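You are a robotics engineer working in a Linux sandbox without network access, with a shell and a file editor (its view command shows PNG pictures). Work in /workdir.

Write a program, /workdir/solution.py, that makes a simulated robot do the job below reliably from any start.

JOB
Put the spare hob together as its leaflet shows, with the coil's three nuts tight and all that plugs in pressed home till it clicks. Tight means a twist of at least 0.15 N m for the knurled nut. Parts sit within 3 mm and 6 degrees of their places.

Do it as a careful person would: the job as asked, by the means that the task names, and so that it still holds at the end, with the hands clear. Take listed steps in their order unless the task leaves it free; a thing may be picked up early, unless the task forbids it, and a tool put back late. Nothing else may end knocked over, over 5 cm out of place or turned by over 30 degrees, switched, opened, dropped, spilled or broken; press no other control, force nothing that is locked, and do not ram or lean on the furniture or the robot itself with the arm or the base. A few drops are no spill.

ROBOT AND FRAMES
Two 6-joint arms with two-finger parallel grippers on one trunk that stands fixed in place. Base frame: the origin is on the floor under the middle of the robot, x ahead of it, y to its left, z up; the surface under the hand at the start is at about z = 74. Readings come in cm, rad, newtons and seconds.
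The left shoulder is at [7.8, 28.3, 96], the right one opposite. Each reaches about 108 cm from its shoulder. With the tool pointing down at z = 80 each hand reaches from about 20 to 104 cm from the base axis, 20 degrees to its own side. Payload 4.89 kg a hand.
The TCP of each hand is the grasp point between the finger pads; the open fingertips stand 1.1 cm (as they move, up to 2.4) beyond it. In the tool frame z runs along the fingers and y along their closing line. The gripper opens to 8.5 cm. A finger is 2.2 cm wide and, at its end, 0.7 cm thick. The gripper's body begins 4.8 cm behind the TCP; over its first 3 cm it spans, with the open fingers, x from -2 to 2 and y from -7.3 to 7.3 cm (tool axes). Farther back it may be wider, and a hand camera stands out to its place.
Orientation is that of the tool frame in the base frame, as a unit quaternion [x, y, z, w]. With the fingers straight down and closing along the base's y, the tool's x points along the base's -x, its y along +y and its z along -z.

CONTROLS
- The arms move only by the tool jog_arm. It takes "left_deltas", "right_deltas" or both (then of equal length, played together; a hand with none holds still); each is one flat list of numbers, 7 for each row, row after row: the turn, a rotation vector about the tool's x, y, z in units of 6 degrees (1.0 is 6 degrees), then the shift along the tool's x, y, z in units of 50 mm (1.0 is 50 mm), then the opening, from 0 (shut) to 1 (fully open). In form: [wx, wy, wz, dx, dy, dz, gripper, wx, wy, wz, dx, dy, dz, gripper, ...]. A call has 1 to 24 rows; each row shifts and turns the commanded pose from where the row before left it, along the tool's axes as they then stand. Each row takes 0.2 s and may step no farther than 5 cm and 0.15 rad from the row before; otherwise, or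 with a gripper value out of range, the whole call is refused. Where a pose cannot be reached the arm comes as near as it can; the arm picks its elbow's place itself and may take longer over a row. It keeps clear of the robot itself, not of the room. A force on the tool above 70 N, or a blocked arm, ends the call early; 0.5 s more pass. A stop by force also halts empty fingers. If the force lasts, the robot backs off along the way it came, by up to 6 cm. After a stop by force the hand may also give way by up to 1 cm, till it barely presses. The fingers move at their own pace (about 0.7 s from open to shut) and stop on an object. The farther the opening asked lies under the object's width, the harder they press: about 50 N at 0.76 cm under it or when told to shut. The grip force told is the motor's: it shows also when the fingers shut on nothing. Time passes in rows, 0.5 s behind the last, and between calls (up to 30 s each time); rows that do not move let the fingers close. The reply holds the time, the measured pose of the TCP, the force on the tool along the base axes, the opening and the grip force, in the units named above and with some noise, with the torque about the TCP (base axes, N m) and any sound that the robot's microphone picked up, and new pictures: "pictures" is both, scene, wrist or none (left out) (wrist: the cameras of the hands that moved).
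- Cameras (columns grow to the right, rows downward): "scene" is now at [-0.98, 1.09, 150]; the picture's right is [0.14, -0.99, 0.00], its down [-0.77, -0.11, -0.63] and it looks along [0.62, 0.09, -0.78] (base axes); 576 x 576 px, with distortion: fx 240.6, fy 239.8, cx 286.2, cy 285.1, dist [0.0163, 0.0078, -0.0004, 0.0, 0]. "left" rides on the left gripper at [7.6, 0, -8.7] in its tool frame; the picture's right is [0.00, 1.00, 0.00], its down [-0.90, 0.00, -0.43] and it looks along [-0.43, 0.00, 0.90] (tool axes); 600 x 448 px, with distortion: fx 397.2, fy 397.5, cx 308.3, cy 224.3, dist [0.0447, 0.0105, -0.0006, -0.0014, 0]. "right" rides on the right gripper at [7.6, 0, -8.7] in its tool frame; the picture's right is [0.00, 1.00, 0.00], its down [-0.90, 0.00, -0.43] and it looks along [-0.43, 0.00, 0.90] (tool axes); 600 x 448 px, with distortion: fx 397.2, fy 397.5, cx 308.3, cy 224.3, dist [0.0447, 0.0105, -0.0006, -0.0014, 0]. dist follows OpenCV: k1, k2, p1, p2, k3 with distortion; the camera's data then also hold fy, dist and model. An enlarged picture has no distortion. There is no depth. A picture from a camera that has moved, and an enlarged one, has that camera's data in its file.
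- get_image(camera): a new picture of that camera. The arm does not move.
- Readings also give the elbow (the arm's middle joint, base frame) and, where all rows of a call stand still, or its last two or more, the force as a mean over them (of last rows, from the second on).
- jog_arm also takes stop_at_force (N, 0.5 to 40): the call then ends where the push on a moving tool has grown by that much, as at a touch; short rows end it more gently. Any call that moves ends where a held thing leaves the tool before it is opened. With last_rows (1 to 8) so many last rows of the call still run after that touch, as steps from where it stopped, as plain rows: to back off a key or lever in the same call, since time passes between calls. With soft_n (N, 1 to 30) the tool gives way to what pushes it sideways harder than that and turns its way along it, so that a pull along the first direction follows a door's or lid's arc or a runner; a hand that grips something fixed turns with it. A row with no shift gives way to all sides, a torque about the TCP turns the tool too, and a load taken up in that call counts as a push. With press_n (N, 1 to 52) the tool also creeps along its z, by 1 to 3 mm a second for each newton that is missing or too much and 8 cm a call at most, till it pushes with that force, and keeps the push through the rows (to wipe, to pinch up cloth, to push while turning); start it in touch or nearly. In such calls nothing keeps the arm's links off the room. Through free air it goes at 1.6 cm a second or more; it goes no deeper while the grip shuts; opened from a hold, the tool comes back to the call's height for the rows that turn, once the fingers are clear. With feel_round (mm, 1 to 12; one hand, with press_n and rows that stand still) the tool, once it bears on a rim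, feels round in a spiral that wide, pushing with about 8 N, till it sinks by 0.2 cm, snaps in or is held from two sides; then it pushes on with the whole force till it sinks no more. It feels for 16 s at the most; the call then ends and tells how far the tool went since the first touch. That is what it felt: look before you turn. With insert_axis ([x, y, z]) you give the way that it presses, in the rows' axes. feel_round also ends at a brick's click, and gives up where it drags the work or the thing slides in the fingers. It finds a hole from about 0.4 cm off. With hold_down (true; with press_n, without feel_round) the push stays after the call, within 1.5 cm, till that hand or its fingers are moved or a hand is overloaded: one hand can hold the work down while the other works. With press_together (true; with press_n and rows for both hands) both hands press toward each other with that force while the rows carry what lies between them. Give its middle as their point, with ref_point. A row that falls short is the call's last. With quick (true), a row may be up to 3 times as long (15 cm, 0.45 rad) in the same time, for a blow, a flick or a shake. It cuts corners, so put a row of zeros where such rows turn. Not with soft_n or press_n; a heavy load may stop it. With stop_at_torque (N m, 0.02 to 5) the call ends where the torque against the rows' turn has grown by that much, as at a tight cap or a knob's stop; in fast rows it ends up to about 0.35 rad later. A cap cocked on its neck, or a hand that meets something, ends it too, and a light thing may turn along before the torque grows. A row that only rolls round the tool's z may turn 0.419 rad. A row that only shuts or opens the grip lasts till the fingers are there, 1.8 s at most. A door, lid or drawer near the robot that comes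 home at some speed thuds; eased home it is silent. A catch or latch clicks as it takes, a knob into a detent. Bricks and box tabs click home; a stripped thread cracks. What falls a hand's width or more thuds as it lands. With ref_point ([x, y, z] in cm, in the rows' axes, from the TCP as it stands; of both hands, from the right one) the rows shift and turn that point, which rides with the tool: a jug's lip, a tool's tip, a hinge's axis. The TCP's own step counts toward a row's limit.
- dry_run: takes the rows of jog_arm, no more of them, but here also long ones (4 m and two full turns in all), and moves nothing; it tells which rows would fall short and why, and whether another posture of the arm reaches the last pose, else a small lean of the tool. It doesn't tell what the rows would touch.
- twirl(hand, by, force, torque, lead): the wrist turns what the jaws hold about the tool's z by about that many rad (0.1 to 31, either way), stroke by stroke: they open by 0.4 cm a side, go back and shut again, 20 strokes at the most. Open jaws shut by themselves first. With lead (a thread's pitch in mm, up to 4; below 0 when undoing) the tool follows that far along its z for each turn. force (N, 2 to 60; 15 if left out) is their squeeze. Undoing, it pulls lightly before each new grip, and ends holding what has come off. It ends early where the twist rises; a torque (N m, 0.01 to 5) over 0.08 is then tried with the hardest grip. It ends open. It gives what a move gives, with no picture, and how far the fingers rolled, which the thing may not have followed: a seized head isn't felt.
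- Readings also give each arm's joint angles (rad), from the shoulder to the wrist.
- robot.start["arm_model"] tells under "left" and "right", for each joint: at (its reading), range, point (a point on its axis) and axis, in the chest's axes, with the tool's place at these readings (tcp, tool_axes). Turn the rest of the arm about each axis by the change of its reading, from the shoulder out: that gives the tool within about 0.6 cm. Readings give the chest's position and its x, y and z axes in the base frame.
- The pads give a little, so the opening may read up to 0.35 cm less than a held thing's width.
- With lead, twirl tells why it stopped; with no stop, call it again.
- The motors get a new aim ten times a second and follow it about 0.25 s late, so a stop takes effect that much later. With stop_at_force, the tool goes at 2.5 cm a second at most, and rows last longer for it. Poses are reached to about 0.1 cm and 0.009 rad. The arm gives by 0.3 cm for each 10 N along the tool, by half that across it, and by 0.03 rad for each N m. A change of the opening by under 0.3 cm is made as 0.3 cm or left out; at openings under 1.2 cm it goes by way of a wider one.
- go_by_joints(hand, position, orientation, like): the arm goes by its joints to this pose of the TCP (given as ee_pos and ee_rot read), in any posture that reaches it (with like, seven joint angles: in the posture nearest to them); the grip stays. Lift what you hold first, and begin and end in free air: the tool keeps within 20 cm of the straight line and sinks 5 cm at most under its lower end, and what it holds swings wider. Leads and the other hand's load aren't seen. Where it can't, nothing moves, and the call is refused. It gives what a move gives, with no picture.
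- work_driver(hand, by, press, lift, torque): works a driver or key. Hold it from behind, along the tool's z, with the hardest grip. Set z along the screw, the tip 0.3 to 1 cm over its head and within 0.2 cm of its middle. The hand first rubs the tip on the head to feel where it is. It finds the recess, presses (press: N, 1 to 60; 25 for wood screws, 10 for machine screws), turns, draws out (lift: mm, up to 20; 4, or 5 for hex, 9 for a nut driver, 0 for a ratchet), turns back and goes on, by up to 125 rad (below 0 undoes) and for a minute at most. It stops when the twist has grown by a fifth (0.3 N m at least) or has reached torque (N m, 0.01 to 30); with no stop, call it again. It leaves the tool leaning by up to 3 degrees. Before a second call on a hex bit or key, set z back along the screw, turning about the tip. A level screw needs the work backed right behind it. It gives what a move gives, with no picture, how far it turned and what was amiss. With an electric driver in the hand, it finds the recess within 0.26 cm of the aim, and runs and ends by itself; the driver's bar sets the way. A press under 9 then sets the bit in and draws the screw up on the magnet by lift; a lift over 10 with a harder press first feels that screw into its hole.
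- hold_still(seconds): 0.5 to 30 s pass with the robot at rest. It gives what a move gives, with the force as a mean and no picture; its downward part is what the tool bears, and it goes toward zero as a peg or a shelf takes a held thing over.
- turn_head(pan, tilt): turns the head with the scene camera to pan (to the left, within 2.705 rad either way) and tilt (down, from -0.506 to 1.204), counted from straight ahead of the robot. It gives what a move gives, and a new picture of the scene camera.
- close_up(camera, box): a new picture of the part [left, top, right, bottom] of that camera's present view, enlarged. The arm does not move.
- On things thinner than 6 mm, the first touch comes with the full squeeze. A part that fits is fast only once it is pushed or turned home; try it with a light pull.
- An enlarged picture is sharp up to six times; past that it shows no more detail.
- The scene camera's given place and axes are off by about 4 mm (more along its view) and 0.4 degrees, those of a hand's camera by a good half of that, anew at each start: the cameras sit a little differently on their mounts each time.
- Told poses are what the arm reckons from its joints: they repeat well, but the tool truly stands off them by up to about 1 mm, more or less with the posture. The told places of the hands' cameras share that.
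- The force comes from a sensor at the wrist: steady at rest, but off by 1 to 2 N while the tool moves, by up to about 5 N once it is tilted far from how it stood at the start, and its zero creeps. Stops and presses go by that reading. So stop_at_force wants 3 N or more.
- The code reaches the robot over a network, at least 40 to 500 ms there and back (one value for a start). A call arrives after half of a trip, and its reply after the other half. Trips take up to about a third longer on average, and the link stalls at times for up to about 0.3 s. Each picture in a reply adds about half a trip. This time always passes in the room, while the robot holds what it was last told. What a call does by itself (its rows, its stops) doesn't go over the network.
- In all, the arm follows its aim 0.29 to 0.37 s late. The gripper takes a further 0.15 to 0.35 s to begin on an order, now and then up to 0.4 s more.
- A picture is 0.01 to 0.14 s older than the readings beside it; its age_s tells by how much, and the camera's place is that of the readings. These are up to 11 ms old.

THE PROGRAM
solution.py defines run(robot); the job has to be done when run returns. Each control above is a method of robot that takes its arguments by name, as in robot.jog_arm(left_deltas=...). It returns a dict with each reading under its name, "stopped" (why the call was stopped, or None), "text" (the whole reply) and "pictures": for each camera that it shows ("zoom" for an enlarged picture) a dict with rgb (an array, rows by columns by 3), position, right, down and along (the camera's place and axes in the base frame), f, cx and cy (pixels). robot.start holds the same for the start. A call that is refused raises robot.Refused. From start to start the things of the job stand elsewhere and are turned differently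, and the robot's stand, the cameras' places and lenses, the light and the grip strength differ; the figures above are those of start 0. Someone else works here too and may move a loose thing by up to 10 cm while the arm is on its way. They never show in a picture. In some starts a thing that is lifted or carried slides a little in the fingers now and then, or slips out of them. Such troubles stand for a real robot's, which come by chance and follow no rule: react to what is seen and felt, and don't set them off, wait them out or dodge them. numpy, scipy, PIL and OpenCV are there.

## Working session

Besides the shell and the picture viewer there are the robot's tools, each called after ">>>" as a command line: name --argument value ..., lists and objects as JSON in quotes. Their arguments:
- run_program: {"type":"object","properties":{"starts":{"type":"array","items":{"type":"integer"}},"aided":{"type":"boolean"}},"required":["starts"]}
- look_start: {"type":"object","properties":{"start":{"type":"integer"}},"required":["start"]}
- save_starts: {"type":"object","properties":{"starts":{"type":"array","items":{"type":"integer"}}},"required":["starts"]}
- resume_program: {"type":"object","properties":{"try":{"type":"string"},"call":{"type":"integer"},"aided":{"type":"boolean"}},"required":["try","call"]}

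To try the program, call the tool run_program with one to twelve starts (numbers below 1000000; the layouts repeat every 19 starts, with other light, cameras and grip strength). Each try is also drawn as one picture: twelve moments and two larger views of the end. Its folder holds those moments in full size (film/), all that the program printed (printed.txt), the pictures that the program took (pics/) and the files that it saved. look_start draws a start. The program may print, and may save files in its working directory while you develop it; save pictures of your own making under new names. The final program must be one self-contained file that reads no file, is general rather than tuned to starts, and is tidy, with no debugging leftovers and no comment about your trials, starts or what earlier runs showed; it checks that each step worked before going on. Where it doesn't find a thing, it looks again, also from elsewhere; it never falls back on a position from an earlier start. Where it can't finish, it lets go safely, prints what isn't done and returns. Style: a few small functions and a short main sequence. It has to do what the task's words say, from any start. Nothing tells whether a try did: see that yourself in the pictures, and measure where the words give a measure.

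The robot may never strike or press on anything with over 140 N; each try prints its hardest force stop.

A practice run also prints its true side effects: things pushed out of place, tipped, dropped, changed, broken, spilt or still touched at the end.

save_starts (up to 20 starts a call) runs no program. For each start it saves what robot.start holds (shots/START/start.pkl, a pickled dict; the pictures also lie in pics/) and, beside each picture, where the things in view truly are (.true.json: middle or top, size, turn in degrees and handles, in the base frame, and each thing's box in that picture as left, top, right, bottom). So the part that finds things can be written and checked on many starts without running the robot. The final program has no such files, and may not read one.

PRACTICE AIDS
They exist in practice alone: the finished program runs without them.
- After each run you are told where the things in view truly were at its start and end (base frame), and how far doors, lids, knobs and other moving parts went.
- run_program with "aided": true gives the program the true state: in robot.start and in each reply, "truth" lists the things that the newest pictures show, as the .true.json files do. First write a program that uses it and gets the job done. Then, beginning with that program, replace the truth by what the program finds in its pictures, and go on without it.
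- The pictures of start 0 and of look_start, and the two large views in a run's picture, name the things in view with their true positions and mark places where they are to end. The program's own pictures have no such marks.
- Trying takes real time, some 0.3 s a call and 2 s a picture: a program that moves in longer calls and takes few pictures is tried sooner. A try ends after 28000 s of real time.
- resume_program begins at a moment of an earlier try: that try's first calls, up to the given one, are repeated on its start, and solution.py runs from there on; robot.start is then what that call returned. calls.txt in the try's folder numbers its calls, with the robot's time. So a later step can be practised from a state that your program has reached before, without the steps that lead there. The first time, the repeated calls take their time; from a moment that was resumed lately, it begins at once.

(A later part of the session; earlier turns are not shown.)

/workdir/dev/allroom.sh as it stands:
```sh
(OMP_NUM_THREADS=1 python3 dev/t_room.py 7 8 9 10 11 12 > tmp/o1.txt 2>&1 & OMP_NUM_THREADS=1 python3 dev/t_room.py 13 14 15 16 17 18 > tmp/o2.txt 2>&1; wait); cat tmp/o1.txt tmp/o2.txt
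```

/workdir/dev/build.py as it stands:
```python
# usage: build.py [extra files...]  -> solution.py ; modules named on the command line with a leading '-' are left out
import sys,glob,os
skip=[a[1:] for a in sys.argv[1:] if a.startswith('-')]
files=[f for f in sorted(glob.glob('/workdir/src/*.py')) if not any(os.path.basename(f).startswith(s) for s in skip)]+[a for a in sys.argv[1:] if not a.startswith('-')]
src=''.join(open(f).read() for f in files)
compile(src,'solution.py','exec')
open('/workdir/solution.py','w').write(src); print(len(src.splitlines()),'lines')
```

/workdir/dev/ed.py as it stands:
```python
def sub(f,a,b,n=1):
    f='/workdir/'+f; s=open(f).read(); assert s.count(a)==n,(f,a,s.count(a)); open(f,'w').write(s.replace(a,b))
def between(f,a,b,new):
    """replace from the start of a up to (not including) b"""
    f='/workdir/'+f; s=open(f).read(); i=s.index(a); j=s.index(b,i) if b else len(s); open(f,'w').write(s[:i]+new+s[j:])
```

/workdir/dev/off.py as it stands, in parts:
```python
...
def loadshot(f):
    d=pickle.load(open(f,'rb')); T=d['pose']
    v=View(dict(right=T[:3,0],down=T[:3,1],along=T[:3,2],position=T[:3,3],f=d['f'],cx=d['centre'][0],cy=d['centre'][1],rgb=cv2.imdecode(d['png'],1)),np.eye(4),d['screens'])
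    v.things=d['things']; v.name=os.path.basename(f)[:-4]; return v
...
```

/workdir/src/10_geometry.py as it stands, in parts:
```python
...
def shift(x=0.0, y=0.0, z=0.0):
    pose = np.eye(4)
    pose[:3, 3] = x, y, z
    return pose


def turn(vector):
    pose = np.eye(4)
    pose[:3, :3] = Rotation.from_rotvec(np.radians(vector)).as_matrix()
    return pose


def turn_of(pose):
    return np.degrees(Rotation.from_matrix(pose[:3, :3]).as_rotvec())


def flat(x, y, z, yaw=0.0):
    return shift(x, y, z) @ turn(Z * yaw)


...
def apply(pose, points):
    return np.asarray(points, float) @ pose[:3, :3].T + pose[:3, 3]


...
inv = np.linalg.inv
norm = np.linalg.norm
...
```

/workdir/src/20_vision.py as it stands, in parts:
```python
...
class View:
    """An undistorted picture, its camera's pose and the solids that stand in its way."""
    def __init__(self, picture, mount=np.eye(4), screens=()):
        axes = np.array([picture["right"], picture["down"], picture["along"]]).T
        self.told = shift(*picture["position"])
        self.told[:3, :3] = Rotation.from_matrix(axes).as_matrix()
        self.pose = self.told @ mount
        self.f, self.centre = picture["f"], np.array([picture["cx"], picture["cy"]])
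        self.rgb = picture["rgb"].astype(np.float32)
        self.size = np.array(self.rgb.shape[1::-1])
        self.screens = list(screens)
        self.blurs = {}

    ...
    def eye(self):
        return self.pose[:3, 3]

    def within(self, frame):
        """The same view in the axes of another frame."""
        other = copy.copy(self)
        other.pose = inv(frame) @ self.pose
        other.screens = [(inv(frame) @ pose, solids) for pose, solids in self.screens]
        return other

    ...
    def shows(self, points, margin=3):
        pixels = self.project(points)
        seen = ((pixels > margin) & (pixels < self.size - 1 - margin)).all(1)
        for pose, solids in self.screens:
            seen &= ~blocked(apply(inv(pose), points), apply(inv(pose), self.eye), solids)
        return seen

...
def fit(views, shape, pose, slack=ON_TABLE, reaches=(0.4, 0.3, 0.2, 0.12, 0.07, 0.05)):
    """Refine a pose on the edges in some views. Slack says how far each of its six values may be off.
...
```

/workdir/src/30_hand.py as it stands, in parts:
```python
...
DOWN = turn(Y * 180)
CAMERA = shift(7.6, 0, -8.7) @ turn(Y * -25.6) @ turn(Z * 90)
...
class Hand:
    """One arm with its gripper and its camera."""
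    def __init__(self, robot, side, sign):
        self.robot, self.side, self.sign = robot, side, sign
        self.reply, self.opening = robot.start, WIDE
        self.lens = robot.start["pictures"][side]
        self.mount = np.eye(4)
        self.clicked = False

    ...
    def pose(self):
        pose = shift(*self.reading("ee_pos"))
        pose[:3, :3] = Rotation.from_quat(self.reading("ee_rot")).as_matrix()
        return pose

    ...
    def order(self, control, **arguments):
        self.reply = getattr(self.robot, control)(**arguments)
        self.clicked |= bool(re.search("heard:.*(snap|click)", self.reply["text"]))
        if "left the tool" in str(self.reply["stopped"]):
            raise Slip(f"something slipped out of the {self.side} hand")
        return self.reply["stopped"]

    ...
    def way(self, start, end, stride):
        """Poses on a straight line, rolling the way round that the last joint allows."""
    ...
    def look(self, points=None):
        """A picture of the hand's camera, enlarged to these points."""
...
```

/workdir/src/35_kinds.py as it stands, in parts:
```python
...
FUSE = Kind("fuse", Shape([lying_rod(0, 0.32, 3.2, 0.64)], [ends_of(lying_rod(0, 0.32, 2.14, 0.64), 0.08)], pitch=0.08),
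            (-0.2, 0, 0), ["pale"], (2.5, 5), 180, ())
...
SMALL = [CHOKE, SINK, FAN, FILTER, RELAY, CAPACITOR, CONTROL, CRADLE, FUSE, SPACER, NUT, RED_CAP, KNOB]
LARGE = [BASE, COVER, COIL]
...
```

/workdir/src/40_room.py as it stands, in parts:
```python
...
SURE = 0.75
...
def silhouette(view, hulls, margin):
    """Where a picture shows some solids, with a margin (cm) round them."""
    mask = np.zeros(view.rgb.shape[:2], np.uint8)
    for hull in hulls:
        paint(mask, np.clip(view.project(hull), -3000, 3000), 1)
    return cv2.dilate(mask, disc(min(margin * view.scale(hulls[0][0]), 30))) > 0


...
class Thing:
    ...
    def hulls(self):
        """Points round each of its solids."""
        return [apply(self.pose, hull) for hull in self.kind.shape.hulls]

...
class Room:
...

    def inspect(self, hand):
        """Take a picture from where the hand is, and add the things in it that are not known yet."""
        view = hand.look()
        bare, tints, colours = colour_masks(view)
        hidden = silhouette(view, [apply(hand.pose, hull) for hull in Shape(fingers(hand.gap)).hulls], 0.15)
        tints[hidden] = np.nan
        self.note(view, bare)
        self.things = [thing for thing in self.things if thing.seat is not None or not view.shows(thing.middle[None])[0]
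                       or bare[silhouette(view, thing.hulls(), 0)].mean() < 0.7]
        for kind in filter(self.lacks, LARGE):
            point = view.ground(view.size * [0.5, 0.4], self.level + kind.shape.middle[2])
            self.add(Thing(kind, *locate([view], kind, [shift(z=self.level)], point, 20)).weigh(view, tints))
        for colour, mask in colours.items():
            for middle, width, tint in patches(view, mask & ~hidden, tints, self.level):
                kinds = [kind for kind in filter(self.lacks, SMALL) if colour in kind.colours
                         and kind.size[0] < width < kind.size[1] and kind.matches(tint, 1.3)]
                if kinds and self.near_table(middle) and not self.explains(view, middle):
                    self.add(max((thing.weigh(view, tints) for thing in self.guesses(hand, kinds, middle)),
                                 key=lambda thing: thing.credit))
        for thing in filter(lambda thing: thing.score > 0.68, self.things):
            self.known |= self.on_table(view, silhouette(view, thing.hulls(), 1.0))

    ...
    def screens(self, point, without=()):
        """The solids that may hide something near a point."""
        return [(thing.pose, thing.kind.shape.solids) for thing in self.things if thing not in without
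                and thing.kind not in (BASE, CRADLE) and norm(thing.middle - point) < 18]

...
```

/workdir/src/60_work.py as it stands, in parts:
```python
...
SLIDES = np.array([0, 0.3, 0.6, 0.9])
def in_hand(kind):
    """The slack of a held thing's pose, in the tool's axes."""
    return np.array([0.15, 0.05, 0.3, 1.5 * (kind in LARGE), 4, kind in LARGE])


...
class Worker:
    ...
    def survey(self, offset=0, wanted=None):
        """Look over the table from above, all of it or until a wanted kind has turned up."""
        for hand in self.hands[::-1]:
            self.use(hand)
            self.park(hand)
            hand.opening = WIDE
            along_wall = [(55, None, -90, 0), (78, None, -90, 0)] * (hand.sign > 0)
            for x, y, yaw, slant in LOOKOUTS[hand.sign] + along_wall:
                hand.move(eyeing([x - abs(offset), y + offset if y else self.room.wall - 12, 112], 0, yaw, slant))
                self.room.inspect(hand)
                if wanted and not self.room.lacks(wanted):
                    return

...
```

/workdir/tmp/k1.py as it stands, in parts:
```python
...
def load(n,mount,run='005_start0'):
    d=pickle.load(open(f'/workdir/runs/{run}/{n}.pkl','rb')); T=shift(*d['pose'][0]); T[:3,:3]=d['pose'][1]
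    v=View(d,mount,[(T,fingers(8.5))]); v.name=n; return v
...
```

View /workdir/tmp/a.png

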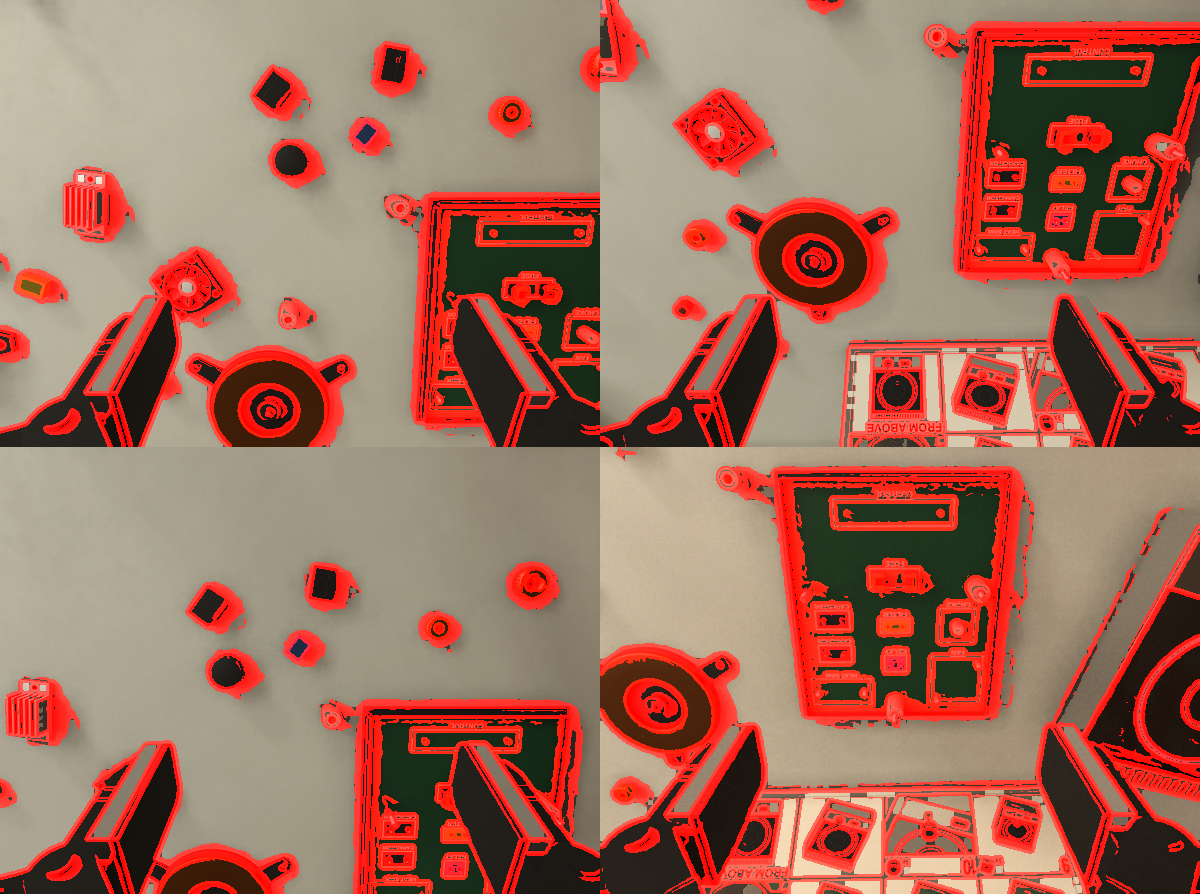

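```bash
cat /tmp/bash_jobs.1000/21617544e78f/stdout /tmp/bash_jobs.1000/21617544e78f/stderr; uptime
```

```text
7 153s zooms 156 maxerr 0.20 wall 59.1 front 35.2 minscore 0.73 | 
8 153s zooms 155 maxerr 0.28 wall 69.1 front 40.0 minscore 0.77 | 
9 133s zooms 121 maxerr 0.24 wall 59.3 front 40.0 minscore 0.75 | 
10 150s zooms 140 maxerr 0.20 wall 59.3 front 35.0 minscore 0.64 | knob:(79,-47 0.64) (54,-10 0.78) ; capacitor:(76,-60 0.65) (73,-23 0.78) (65,-4 0.82)
11 116s zooms 117 maxerr 0.21 wall 58.9 front 30.2 minscore 0.62 | nut:(66,-40 0.62) (89,4 0.85) (57,9 0.86) (50,18 0.84) ; capacitor:(59,-18 0.86) (75,-47 0.66) (53,23 0.79)
12 126s zooms 144 maxerr 0.30 wall 59.1 front 24.8 minscore 0.77 | 
13 117s zooms 118 maxerr 0.15 wall 59.1 front 35.2 minscore 0.61 | capacitor:(76,-61 0.61) (74,-24 0.84) (61,19 0.81)
14 156s zooms 169 maxerr 0.17 wall 63.9 front 30.0 minscore 0.69 | 
15 169s zooms 143 maxerr 0.20 wall 64.1 front 40.2 minscore 0.77 | 
16 128s zooms 131 maxerr 0.20 wall 58.9 front 24.4 minscore 0.61 | fuse in its cradle:(107,-10 0.61) (55,48 0.77) ; capacitor:(53,-15 0.76) (92,28 0.67) (51,21 0.89)
17 158s zooms 177 maxerr 0.20 wall 74.1 front 30.0 minscore 0.77 | 
18 107s zooms 111 maxerr 0.20 wall 59.1 front 44.4 minscore 0.76 | 

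real	13m57.256s
user	22m25.218s
sys	0m26.480s
125 1 [(array([67.,  1.]), np.float64(3.7), array([-0.2,  0. ,  0. ], dtype=float32))]
125 3 [(array([67.,  1.]), np.float64(3.5), array([-0.2,  0. ,  0. ], dtype=float32))]
296 1 [(array([67.,  1.]), np.float64(3.6), array([-0.3,  0. ,  0. ], dtype=float32))]
296 3 [(array([67.,  1.]), np.float64(3.4), array([-0.3,  0. ,  0. ], dtype=float32))]
299 1 [(array([66.,  1.]), np.float64(3.6), array([-0.2,  0. ,  0. ], dtype=float32))]
299 3 [(array([66.,  1.]), np.float64(3.3), array([-0.2,  0. ,  0. ], dtype=float32))]
358 1 [(array([66.,  1.]), np.float64(5.1), array([-0.2,  0. ,  0. ], dtype=float32))]
358 3 [(array([66.,  1.]), np.float64(5.0), array([-0.2,  0. ,  0. ], dtype=float32))]
 02:56:56 up 17:37,  0 users,  load average: 2.71, 2.98, 2.04
```

View /workdir/tmp/a.png

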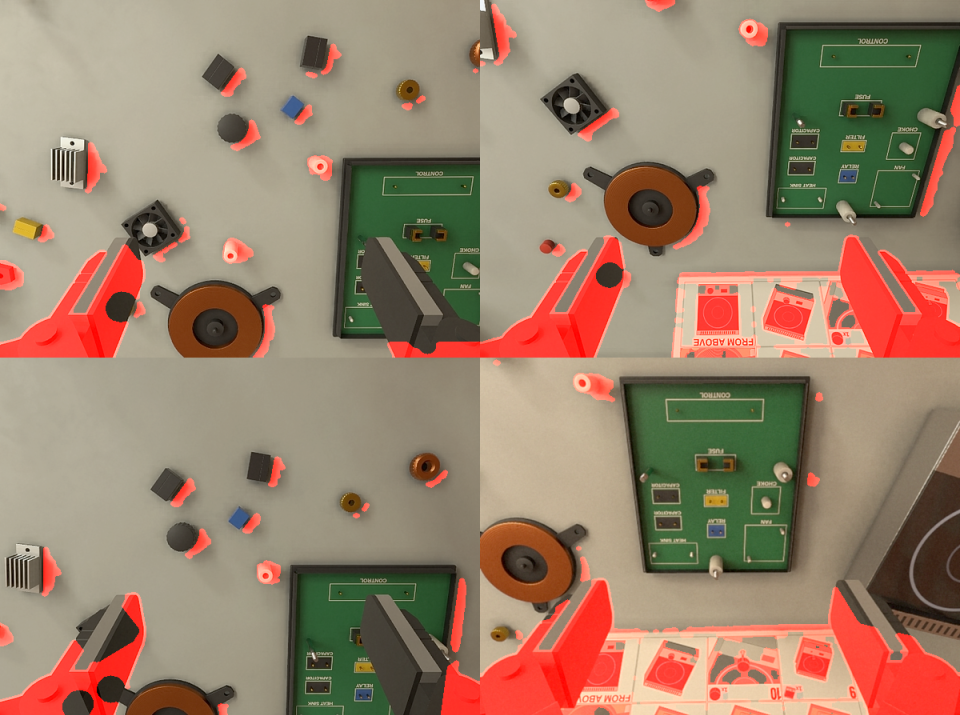

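```bash
cd /workdir && python3 - <<'EOF'
exec(open('/workdir/dev/ed.py').read())
sub('src/40_room.py','''        for thing in filter(lambda thing: thing.score > SURE and view.shows(np.vstack(thing.hulls())).any(), self.things):
            colours["pale"] &= ~silhouette(view, thing.hulls(), 0.7)
''','''        for thing in self.things if closely else ():
            if thing.score > SURE and view.shows(np.vstack(thing.hulls())).any():
                colours["pale"] &= ~silhouette(view, thing.hulls(), 0.7)
''')
sub('src/40_room.py','''    def inspect(self, hand):
        """Take a picture from where the hand is, and add the things in it that are not known yet."""
''','''    def inspect(self, hand, closely=True):
        """Take a picture from where the hand is, and add the things in it that are not known yet.

        Looking closely, it also finds a pale thing that lies in the shadow of a known one.
        """
''')
sub('src/60_work.py','''                self.room.inspect(hand)
                if wanted and''','''                self.room.inspect(hand, bool(wanted))
                if wanted and''')
EOF
cat > tmp/tf.py <<'EOF'
exec(open('/workdir/dev/off.py').read())
for f,h in pickle.load(open('/workdir/tmp/fusecases.pkl','rb')):
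    g=loadshot(f); v=loadshot(h); tool=g.screens[0][0]; a=g.within(tool).pose
    print(f[14:27],a[:3,3],(v.pose-a)[:3,3],turn_of(v.pose@inv(a)))
D=[]
for f in sorted(glob.glob('/workdir/runs/023_start4[0-2]/s*_gripped.pkl')):
    n=int(os.path.basename(f)[1:4]); h=os.path.dirname(f)+f'/s{n+1:03}_held.pkl'
    if os.path.exists(h):
        g=loadshot(f); v=loadshot(h); a=g.within(g.screens[0][0]).pose; D.append((v.pose@inv(a))[:3,3])
print(np.array(D).std(0),abs(np.array(D)).max(0),len(D))
EOF
python3 tmp/tf.py
```

```text
018_start20/s [ 7.539  0.169 -8.661] [0.021 0.006 0.021] [ 0.011 -0.019 -0.072]
018_start22/s [ 7.417 -0.083 -8.36 ] [-0.129  0.036  0.09 ] [-0.085  0.157 -0.101]
018_start23/s [ 7.401 -0.046 -8.384] [-0.099 -0.051 -0.054] [-0.02  -0.04   0.145]
018_start27/s [ 7.435 -0.135 -9.061] [ 0.016 -0.01  -0.013] [-0.09   0.042 -0.038]
018_start28/s [ 7.32  -0.353 -8.519] [ 0.133  0.081 -0.06 ] [ 0.154 -0.01  -0.122]
021_start34/s [ 7.563  0.028 -8.702] [ 0.005  0.04  -0.009] [ 0.021  0.012 -0.015]
021_start36/s [ 7.709 -0.01  -8.011] [-0.006 -0.012  0.043] [-0.008 -0.123  0.011]
021_start56/s [ 7.764  0.22  -8.447] [-0.015  0.007  0.006] [ 0.026 -0.008  0.004]
023_start38/s [ 7.637  0.164 -9.049] [ 0.001 -0.058 -0.003] [-0.059  0.082  0.075]
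023_start39/s [ 7.385 -0.027 -8.254] [ 0.032 -0.045 -0.02 ] [-0.12  -0.013  0.025]
023_start40/s [ 7.904 -0.187 -8.756] [-0.098  0.086 -0.114] [-0.109 -0.392  0.048]
023_start41/s [ 7.733  0.003 -8.463] [-0.026 -0.006  0.019] [ 0.111 -0.005 -0.053]
023_start42/s [ 7.739 -0.073 -8.919] [-0.13  -0.079 -0.048] [-0.046 -0.165  0.074]
023_start43/s [ 7.465  0.049 -8.424] [-0.23  -0.027 -0.033] [ 0.025 -0.088  0.066]
023_start44/s [ 7.622 -0.036 -8.885] [-0.175  0.009 -0.108] [ 0.014  0.131 -0.08 ]
026_start43/s [ 7.445  0.066 -8.413] [-0.167 -0.049 -0.072] [-0.    -0.063 -0.062]
026_start44/s [ 7.591 -0.059 -8.886] [ 0.01  -0.    -0.017] [0.023 0.032 0.018]
026_start44/s [ 7.417 -0.009 -8.987] [ 0.006 -0.053  0.049] [-0.087  0.023  0.015]
026_start44/s [ 7.609 -0.007 -8.899] [-0.137 -0.086 -0.097] [-0.009 -0.021 -0.121]
026_start44/s [ 7.458 -0.035 -8.995] [ 0.16  -0.022  0.062] [ 0.109 -0.132 -0.016]
[0.059 0.062 0.036] [0.183 0.172 0.169] 57
```

```bash
cd /workdir && cat runs/023_start43/pics/000_left.json | cut -c1-900; echo; cat > tmp/tf.py <<'EOF'
exec(open('/workdir/dev/off.py').read())
for s in (40,43,44):
    R={}
    for f in sorted(glob.glob(f'/workdir/runs/023_start{s}/s*.pkl')):
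        d=pickle.load(open(f,'rb')); name=os.path.basename(f)[5:-4]
        if name in('sight','gripped','held','base','review'): R.setdefault(name,[]).append((inv(d['screens'][0][0])@d['pose'])[:3,3])
    med=np.median(R['review']+R['base'],0)
    for k,v in R.items():
        v=np.array(v)-med; v=v[norm(v,axis=1)<.3]; print(s,k,len(v),'rms',np.sqrt((v**2).mean(0)),'max',abs(v).max(0))
    if s==43:
        for n in ('s054_gripped','s055_held','s056_base'):
            d=pickle.load(open(f'/workdir/runs/023_start43/{n}.pkl','rb')); print(n,(inv(d['screens'][0][0])@d['pose'])[:3,3]-med)
EOF
python3 tmp/tf.py; grep -n "\.pose\b" src/30_hand.py | head -30
```

```text
{"position": [50.62, 20.43, 116.77], "right": [0.0002, 1.0, 0.0001], "down": [0.9028, -0.0003, 0.43], "along": [0.43, 0.0, -0.9028], "f": 397.2, "cx": 308.3, "cy": 224.3, "fy": 397.5, "dist": [0.0447, 0.0105, -0.0006, -0.0014, 0], "model": "radial", "age_s": 0.027}

98:        way = -Z - self.pose[2, 2] * self.pose[:3, 2]
110:        steps = [inv(before) @ after for before, after in zip([self.pose] + poses, poses)]
130:        for start, end in zip((self.pose,) + targets, targets):
137:            if abs(target[:3, 3] - self.pose[:3, 3]).max() < 0.06 and norm(turn_of(inv(self.pose) @ target)) < 0.35:
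143:        self.jog([self.pose] * 2)
150:            local = apply(inv(self.pose @ CAMERA), points)
155:        return View(picture, self.mount, [(self.pose, fingers(self.gap))])
163:            view = self.look(apply(self.pose, edges.edges[:, :3])).within(self.pose)
168:                error = inv(view.pose) @ inv(seen) @ view.poseTraceback (most recent call last):
  File "/workdir/tmp/tf.py", line 5, in <module>
    d=pickle.load(open(f,'rb')); name=os.path.basename(f)[5:-4]
_pickle.UnpicklingError: invalid load key, '\x1f'.
```

```bash
cd /workdir && sed -i 's#/s\*.pkl#/s[0-9]*.pkl#' tmp/tf.py && python3 tmp/tf.py
```

```text
40 sight 26 rms [0.096 0.055 0.033] max [0.247 0.137 0.083]
40 gripped 25 rms [0.087 0.04  0.032] max [0.185 0.112 0.083]
40 held 18 rms [0.05  0.044 0.021] max [0.148 0.108 0.046]
40 base 26 rms [0.053 0.051 0.039] max [0.142 0.116 0.176]
40 review 8 rms [0.045 0.053 0.01 ] max [0.114 0.116 0.016]
43 sight 17 rms [0.108 0.067 0.06 ] max [0.218 0.135 0.15 ]
43 gripped 15 rms [0.105 0.07  0.056] max [0.215 0.148 0.137]
43 held 9 rms [0.052 0.043 0.018] max [0.114 0.089 0.03 ]
43 base 14 rms [0.058 0.047 0.035] max [0.114 0.1   0.102]
43 review 4 rms [0.051 0.057 0.052] max [0.102 0.1   0.102]
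s054_gripped [ 0.198 -0.062  0.063]
s055_held [-0.031 -0.089  0.03 ]
s056_base [-0.036 -0.079  0.039]
44 sight 30 rms [0.099 0.054 0.05 ] max [0.226 0.17  0.135]
44 gripped 29 rms [0.092 0.053 0.039] max [0.195 0.146 0.13 ]
44 held 19 rms [0.047 0.053 0.023] max [0.093 0.133 0.057]
44 base 27 rms [0.05  0.053 0.025] max [0.11  0.153 0.067]
44 review 8 rms [0.049 0.049 0.011] max [0.095 0.093 0.019]
```

```bash
cd /workdir && cat > tmp/y.py <<'EOF'
def run(robot):
    h = Hand(robot, 'left', 1); rng = np.random.default_rng(1)
    cam = inv(h.pose) @ View(h.lens).told; print('cam', cam[:3, 3])
    cmd = h.pose
    def go(target, stride):
        nonlocal cmd
        poses = h.way(cmd, target, stride)
        steps = [inv(a) @ b for a, b in zip([cmd] + poses, poses)]
        rows = np.array([[*turn_of(s) / 6, *s[:3, 3] / 5, 1] for s in steps])
        for i in range(0, len(rows), 24): h.order('jog_arm', pictures='none', left_deltas=rows[i:i + 24].ravel().tolist())
        cmd = target; out = [(h.pose - cmd)[:3, 3]]
        out.append((h.look().told @ inv(cam) - cmd)[:3, 3])
        for _ in range(3): h.order('hold_still', seconds=0.5); out.append((h.pose - cmd)[:3, 3])
        print(stride, *out, turn_of(h.pose @ inv(cmd)))
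    for k in range(6):
        p = flat(rng.uniform(60, 80), rng.uniform(5, 25), 90, rng.uniform(-90, 90)) @ DOWN @ turn(Y * rng.choice([0, 30]))
        go(p, 2.5); go(shift(z=-1.5) @ p, 1.0); go(shift(.1, -.1, -1.5) @ p, 1.0);  go(shift(.15, -.05, -1.5) @ p, 1.0); go(shift(.15, -.05, -2.5) @ p, .2)
EOF
python3 dev/build.py dev/dbg.py tmp/y.py
```

```text
1809 lines
```

>>> run_program --starts '[43]' --aided true

```text
start 43: the program ran to its end; ended at 188 s after 151 calls; force stops 0; side effects: none; picture: runs/028_start43/film.png
truly, at the start (base frame, cm): fan middle [91.2, -29.5, 74.7], turned 104.0 degrees; heat sink middle [40.9, -26.5, 75.2], turned 94.0 degrees; copper choke middle [62.8, -19.3, 74.7], turned 110.0 degrees; copper coil middle [78.3, -8.6, 74.9], turned -93.0 degrees; white spacer middle [70.5, -27.4, 75.4], turned -69.0 degrees; white spacer middle [43.3, -12.3, 75.4], turned 62.0 degrees; white spacer middle [50.1, 6.4, 75.4], turned 91.0 degrees; glass-topped cover middle [72.9, 44.6, 77.7], turned -91.0 degrees; black capacitor middle [65.2, -3.8, 74.8], turned 13.0 degrees; black capacitor middle [69.0, -34.4, 74.8], turned -75.0 degrees; blue relay middle [51.9, 2.2, 74.9], turned -36.0 degrees; yellow filter middle [59.9, -12.1, 74.6], turned 141.0 degrees; fuse middle [55.8, 47.8, 75.2], turned -90.0 degrees; control board middle [41.1, 17.5, 75.2], turned -57.0 degrees; knurled nut middle [66.4, 28.2, 74.7], turned 16.0 degrees; knurled nut middle [82.1, 23.3, 74.7], turned -105.0 degrees
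truly, at the end (base frame, cm): fan middle [91.2, -29.5, 74.7], turned 104.0 degrees; heat sink middle [40.9, -26.5, 75.2], turned 94.0 degrees; copper choke middle [62.8, -19.3, 74.7], turned 110.0 degrees; copper coil middle [78.3, -8.6, 74.9], turned -93.0 degrees; white spacer middle [70.5, -27.4, 75.4], turned -69.0 degrees; white spacer middle [43.3, -12.3, 75.4], turned 62.0 degrees; white spacer middle [50.1, 6.4, 75.4], turned 91.0 degrees; glass-topped cover middle [72.9, 44.6, 77.7], turned -91.0 degrees; black capacitor middle [65.2, -3.8, 74.8], turned 13.0 degrees; black capacitor middle [69.0, -34.4, 74.8], turned -75.0 degrees; blue relay middle [51.9, 2.2, 74.9], turned -36.0 degrees; yellow filter middle [59.9, -12.1, 74.6], turned 141.0 degrees; fuse middle [55.8, 47.8, 75.2], turned -90.0 degrees; control board middle [41.1, 17.5, 75.2], turned -57.0 degrees; knurled nut middle [66.4, 28.2, 74.7], turned 16.0 degrees; knurled nut middle [82.1, 23.3, 74.7], turned -105.0 degrees
01] [-0.03 -0.05  0.01] [-0.07  0.08  0.19]
2.5 [-0.05 -0.07 -0.02] [-0.08  0.16  0.04] [-0.05 -0.07 -0.01] [-0.04 -0.07 -0.01] [-0.05 -0.07 -0.01] [ 0.12 -0.12  0.21]
1.0 [-0.04 -0.05 -0.02] [-0.08  0.15  0.02] [-0.03 -0.06 -0.02] [-0.03 -0.06 -0.02] [-0.03 -0.06 -0.02] [ 0.12 -0.12  0.21]
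1.0 [-0.   -0.04  0.  ] [-0.07  0.17  0.07] [-0.   -0.04 -0.01] [-0.   -0.04 -0.01] [-0.   -0.04 -0.01] [ 0.12 -0.12  0.21]
1.0 [-0.06 -0.09 -0.01] [-0.12  0.18  0.05] [-0.08 -0.   -0.03] [-0.08 -0.   -0.03] [-0.08 -0.   -0.03] [ 0.12 -0.12  0.21]
0.2 [-0.07 -0.    0.05] [-0.13  0.2   0.09] [-0.07 -0.    0.06] [-0.07 -0.    0.06] [-0.07 -0.    0.06] [ 0.12 -0.12  0.21]
2.5 [-0.06  0.01  0.07] [-0.07 -0.05  0.15] [-0.06  0.02  0.06] [-0.06  0.02  0.06] [-0.06  0.01  0.06] [ 0.06 -0.16  0.28]
1.0 [-0.04 -0.01  0.04] [-0.07 -0.04  0.11] [-0.04 -0.01  0.04] [-0.04 -0.01  0.04] [-0.04 -0.01  0.04] [ 0.06 -0.16  0.28]
1.0 [-0.05 -0.    0.04] [-0.04 -0.03  0.1 ] [-0.05  0.01  0.04] [-0.05  0.01  0.04] [-0.05  0.01  0.04] [ 0.06 -0.16  0.28]
1.0 [-0.01 -0.02  0.04] [ 0.02 -0.04  0.11] [-0.   -0.02  0.03] [-0.01 -0.02  0.03] [-0.01 -0.02  0.03] [ 0.06 -0.16  0.28]
0.2 [-0.   -0.04  0.08] [-0.03 -0.06  0.15] [-0.   -0.04  0.09] [-0.   -0.04  0.08] [-0.   -0.04  0.08] [ 0.06 -0.16  0.28]
2.5 [-0.04 -0.08  0.05] [-0.09  0.02  0.04] [-0.04 -0.07  0.05] [-0.04 -0.07  0.05] [-0.04 -0.07  0.05] [-0.16 -0.03  0.11]
1.0 [-0.03 -0.06  0.07] [-0.06  0.02  0.08] [-0.02 -0.06  0.06] [-0.03 -0.06  0.06] [-0.03 -0.06  0.06] [-0.16 -0.03  0.11]
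1.0 [-0.   -0.05  0.08] [-0.05  0.05  0.06] [-0.01 -0.05  0.07] [-0.01 -0.05  0.07] [-0.01 -0.05  0.07] [-0.16 -0.03  0.11]
1.0 [0.02 0.02 0.09] [-0.03  0.12  0.09] [0.02 0.02 0.08] [0.02 0.02 0.08] [0.02 0.02 0.09] [-0.16 -0.03  0.11]
0.2 [0.02 0.01 0.05] [-0.03  0.09  0.06] [0.02 0.01 0.07] [0.02 0.01 0.07] [0.02 0.01 0.07] [-0.16 -0.03  0.11]
2.5 [-0.03 -0.06  0.03] [ 0.05 -0.04  0.06] [-0.02 -0.06  0.03] [-0.02 -0.06  0.03] [-0.02 -0.06  0.03] [ 0.21  0.09 -0.04]
1.0 [-0.05 -0.08  0.12] [ 0.04 -0.04  0.13] [ 0.   -0.05  0.12] [ 0.   -0.05  0.12] [ 0.   -0.05  0.12] [ 0.21  0.09 -0.04]
1.0 [ 0.02 -0.03  0.1 ] [ 0.06 -0.04  0.14] [ 0.01 -0.03  0.1 ] [ 0.01 -0.03  0.1 ] [ 0.01 -0.03  0.1 ] [ 0.21  0.09 -0.04]
1.0 [-0.04 -0.08  0.1 ] [ 0.01 -0.08  0.14] [-0.04 -0.08  0.1 ] [-0.04 -0.08  0.1 ] [-0.04 -0.08  0.1 ] [ 0.21  0.09 -0.04]
0.2 [-0.05 -0.1   0.05] [ 0.   -0.06  0.09] [-0.05 -0.1   0.06] [-0.05 -0.1   0.06] [-0.05 -0.1   0.06] [ 0.21  0.09 -0.04]
```

```bash
cd /workdir && grep -n "told\|mount" src/*.py dev/*.py | cut -c1-170 | head -30
```

```text
src/20_vision.py:8:    def __init__(self, picture, mount=np.eye(4), screens=()):
src/20_vision.py:10:        self.told = shift(*picture["position"])
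src/20_vision.py:11:        self.told[:3, :3] = Rotation.from_matrix(axes).as_matrix()
src/20_vision.py:12:        self.pose = self.told @ mount
src/30_hand.py:77:        self.mount = np.eye(4)
src/30_hand.py:155:        return View(picture, self.mount, [(self.pose, fingers(self.gap))])
src/30_hand.py:171:            self.mount = self.mount @ nudged(np.eye(4), np.mean(steps, 0))
src/40_room.py:140:        """Whether it lies in a pose, as far as that can be told for such a part."""
dev/e1.py:29:    def told_spot(views, kind, *more):
dev/e1.py:31:    w.room.spot = told_spot
dev/e1.py:33:    def told_hunt(kind, pose):
dev/e1.py:36:    w.hunt = told_hunt
dev/e2.py:7:def _told_install(w, step):
dev/e2.py:11:def _told_hunt(w, kind, pose):
dev/e2.py:14:Worker.install, Worker.hunt = _told_install, _told_hunt
dev/meas.py:7:def load(n,mount=np.eye(4),run='005_start0'):
dev/meas.py:8:    d=pickle.load(open(f'/workdir/runs/{run}/{n}.pkl','rb')); v=View(d,mount)
dev/off.py:4:def mkview(d,mount=np.eye(4)):
dev/off.py:5:    T=d['told']; v=View(dict(right=T[:3,0],down=T[:3,1],along=T[:3,2],position=T[:3,3],f=d['f'],cx=d['centre'][0],cy=d['centre'][1],rgb=d['rgb']),mount,[(d['
dev/off.py:25:        d=s.d; v=mkview(d,d['mount'])
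dev/off.py:41:        return mkview(e,d['mount'])
dev/st.py:8:def told(m): return f"{m.hand.side[0].upper()}{['D','>','='][m.use]}{m.thing.kind.name[:5]} play{m.play} ({m.target[0,3]:.0f},{m.target[1,3]:.0f},up{m.target[
dev/sweep.py:6:    def rec(h,v): return dict(name='sw',side=h.side,rgb=v.rgb.astype(np.uint8),told=v.told,f=v.f,centre=v.centre,tool=h.pose,gap=h.gap,mount=h.mount)
```

```bash
cd /workdir && python3 - <<'EOF'
exec(open('/workdir/dev/ed.py').read())
between('src/20_vision.py','    def __init__(self, picture, mount','        self.f, self.centre','''    def __init__(self, picture, pose, screens=()):
        self.pose = pose
''')
sub('src/30_hand.py','''        self.mount = np.eye(4)
''','''        camera = shift(*self.lens["position"])
        camera[:3, :3] = Rotation.from_matrix(np.transpose([self.lens[way] for way in ("right", "down", "along")])).as_matrix()
        self.mount = inv(self.pose) @ camera
''')
sub('src/30_hand.py','View(picture, self.mount, [','View(picture, self.pose @ self.mount, [')
sub('src/30_hand.py','apply(inv(self.pose @ CAMERA), points)','apply(inv(self.pose @ self.mount), points)')
sub('dev/off.py',"v=View(dict(right=T[:3,0],down=T[:3,1],along=T[:3,2],position=T[:3,3],f=d['f'],cx=d['centre'][0],cy=d['centre'][1],rgb=d['rgb']),mount,","v=View(dict(f=d['f'],cx=d['centre'][0],cy=d['centre'][1],rgb=d['rgb']),T@mount,")
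sub('dev/off.py',"rgb=cv2.imdecode(d['png'],1)),np.eye(4),","rgb=cv2.imdecode(d['png'],1)),T,")
EOF
cat > tmp/tf.py <<'EOF'
exec(open('/workdir/dev/off.py').read())
K={k.name:k for k in SMALL+LARGE}; R={}
for f in sorted(glob.glob('/workdir/runs/023_start*/s*_gripped.pkl')):
    n=int(os.path.basename(f)[1:4]); h=os.path.dirname(f)+f'/s{n+1:03}_held.pkl'
    if not os.path.exists(h): continue
    g=loadshot(f); v=loadshot(h); kind=K[g.things[0][0]]; tool=g.screens[0][0]; g=g.within(tool); pose=inv(tool)@g.things[0][1]
    v.pose=g.pose
    before,sc=fit([g],kind.shape,pose,in_hand(kind))
    down=-(tool[2,:3])
    fits=[fit([v],kind.shape,shift(*s*down)@before,in_hand(kind)) for s in SLIDES]
    seen,score=fits[np.argmax(np.array([s for _,s in fits])-.1*SLIDES)]
    ch=norm(apply(seen,kind.shape.skin)-apply(before,kind.shape.skin),axis=1).max()
    d=apply(seen,kind.shape.middle)-apply(before,kind.shape.middle)
    R.setdefault(kind.name,[]).append(ch)
    if ch>.13 or kind is FUSE: print(f[19:36],kind.name,round(sc,2),round(score,2),round(ch,2),d.round(2))
for k,v in R.items(): print(k,np.sort(v).round(2))
EOF
python3 tmp/tf.py
```

```text
tart38/s056_gripp fuse 0.87 0.89 0.09 [ 0.04  0.01 -0.04]
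tart38/s084_gripp nut 0.84 0.88 0.14 [ 0.07  0.   -0.08]
tart38/s090_gripp nut 0.82 0.86 0.19 [ 0.1   0.01 -0.12]
tart38/s094_gripp nut 0.87 0.89 0.15 [ 0.07 -0.   -0.09]
tart38/s102_gripp cover 0.88 0.91 0.27 [0.01 0.01 0.13]
tart39/s036_gripp relay 0.73 0.82 0.13 [-0.08  0.03  0.08]
tart39/s045_gripp capacitor 0.86 0.96 0.22 [-0.1  -0.03  0.15]
tart39/s060_gripp fuse 0.75 0.86 0.05 [ 0.02 -0.03 -0.01]
tart40/s057_gripp fuse 0.71 0.64 0.06 [ 0.04  0.   -0.03]
tart40/s093_gripp nut 0.88 0.91 0.16 [ 0.08  0.   -0.1 ]
tart40/s107_gripp cover 0.91 0.8 0.44 [0.03 0.01 0.26]
tart41/s033_gripp relay 0.92 0.93 0.13 [-0.07  0.03  0.1 ]
tart41/s039_gripp capacitor 0.95 0.93 0.31 [ 0.04 -0.01  0.28]
tart41/s062_gripp fuse 0.84 0.91 0.04 [ 0.03 -0.01  0.02]
tart41/s107_gripp cover 0.87 0.64 0.65 [-0.05  0.04  0.49]
tart42/s051_gripp control board 0.76 0.76 0.15 [-0.   -0.   -0.09]
tart42/s057_gripp fuse 0.81 0.77 0.02 [ 0.01 -0.    0.  ]
tart42/s099_gripp nut 0.89 0.87 0.14 [ 0.06 -0.01 -0.1 ]
tart43/s008_gripp heat sink 0.79 0.86 0.26 [ 0.01 -0.02  0.25]
tart43/s050_gripp control board 0.85 0.81 0.69 [-0.06 -0.    0.31]
tart43/s054_gripp fuse 0.7 0.71 0.15 [ 0.09  0.   -0.08]
tart44/s043_gripp capacitor 0.96 0.94 0.2 [ 0.05 -0.01  0.16]
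tart44/s057_gripp fuse 0.9 0.9 0.13 [ 0.07 -0.05 -0.08]
tart44/s095_gripp nut 0.86 0.88 0.17 [ 0.07  0.01 -0.11]
tart44/s101_gripp nut 0.83 0.85 0.16 [ 0.08 -0.   -0.1 ]
tart44/s111_gripp cover 0.86 0.92 0.2 [-0.01  0.01  0.1 ]
choke [0.01 0.02 0.02 0.03 0.04 0.04 0.04 0.05]
heat sink [0.02 0.03 0.04 0.06 0.07 0.08 0.11 0.26]
fan [0.   0.   0.01 0.01 0.01 0.01 0.02 0.04]
filter [0.04 0.04 0.05 0.06 0.07 0.08 0.12 0.12]
relay [0.01 0.01 0.02 0.04 0.09 0.11 0.13 0.13]
capacitor [0.05 0.05 0.05 0.05 0.06 0.06 0.06 0.06 0.07 0.07 0.08 0.08 0.09 0.2  0.22 0.31]
control board [0.01 0.02 0.08 0.08 0.1  0.15 0.69]
fuse [0.02 0.04 0.05 0.06 0.09 0.13 0.15]
spacer [0.01 0.01 0.01 0.02 0.02 0.02 0.02 0.02 0.03 0.03 0.03 0.04 0.05 0.05 0.06 0.09 0.11 0.12]
coil [0.02 0.03 0.03 0.03 0.07 0.08]
nut [0.01 0.05 0.05 0.06 0.08 0.09 0.09 0.09 0.1  0.1  0.13 0.14 0.14 0.15 0.16 0.16 0.17 0.19]
red cap [0.   0.01 0.02 0.02 0.03 0.05]
cover [0.11 0.2  0.27 0.44 0.65]
knob [0.01 0.06 0.1  0.1  0.13]
```

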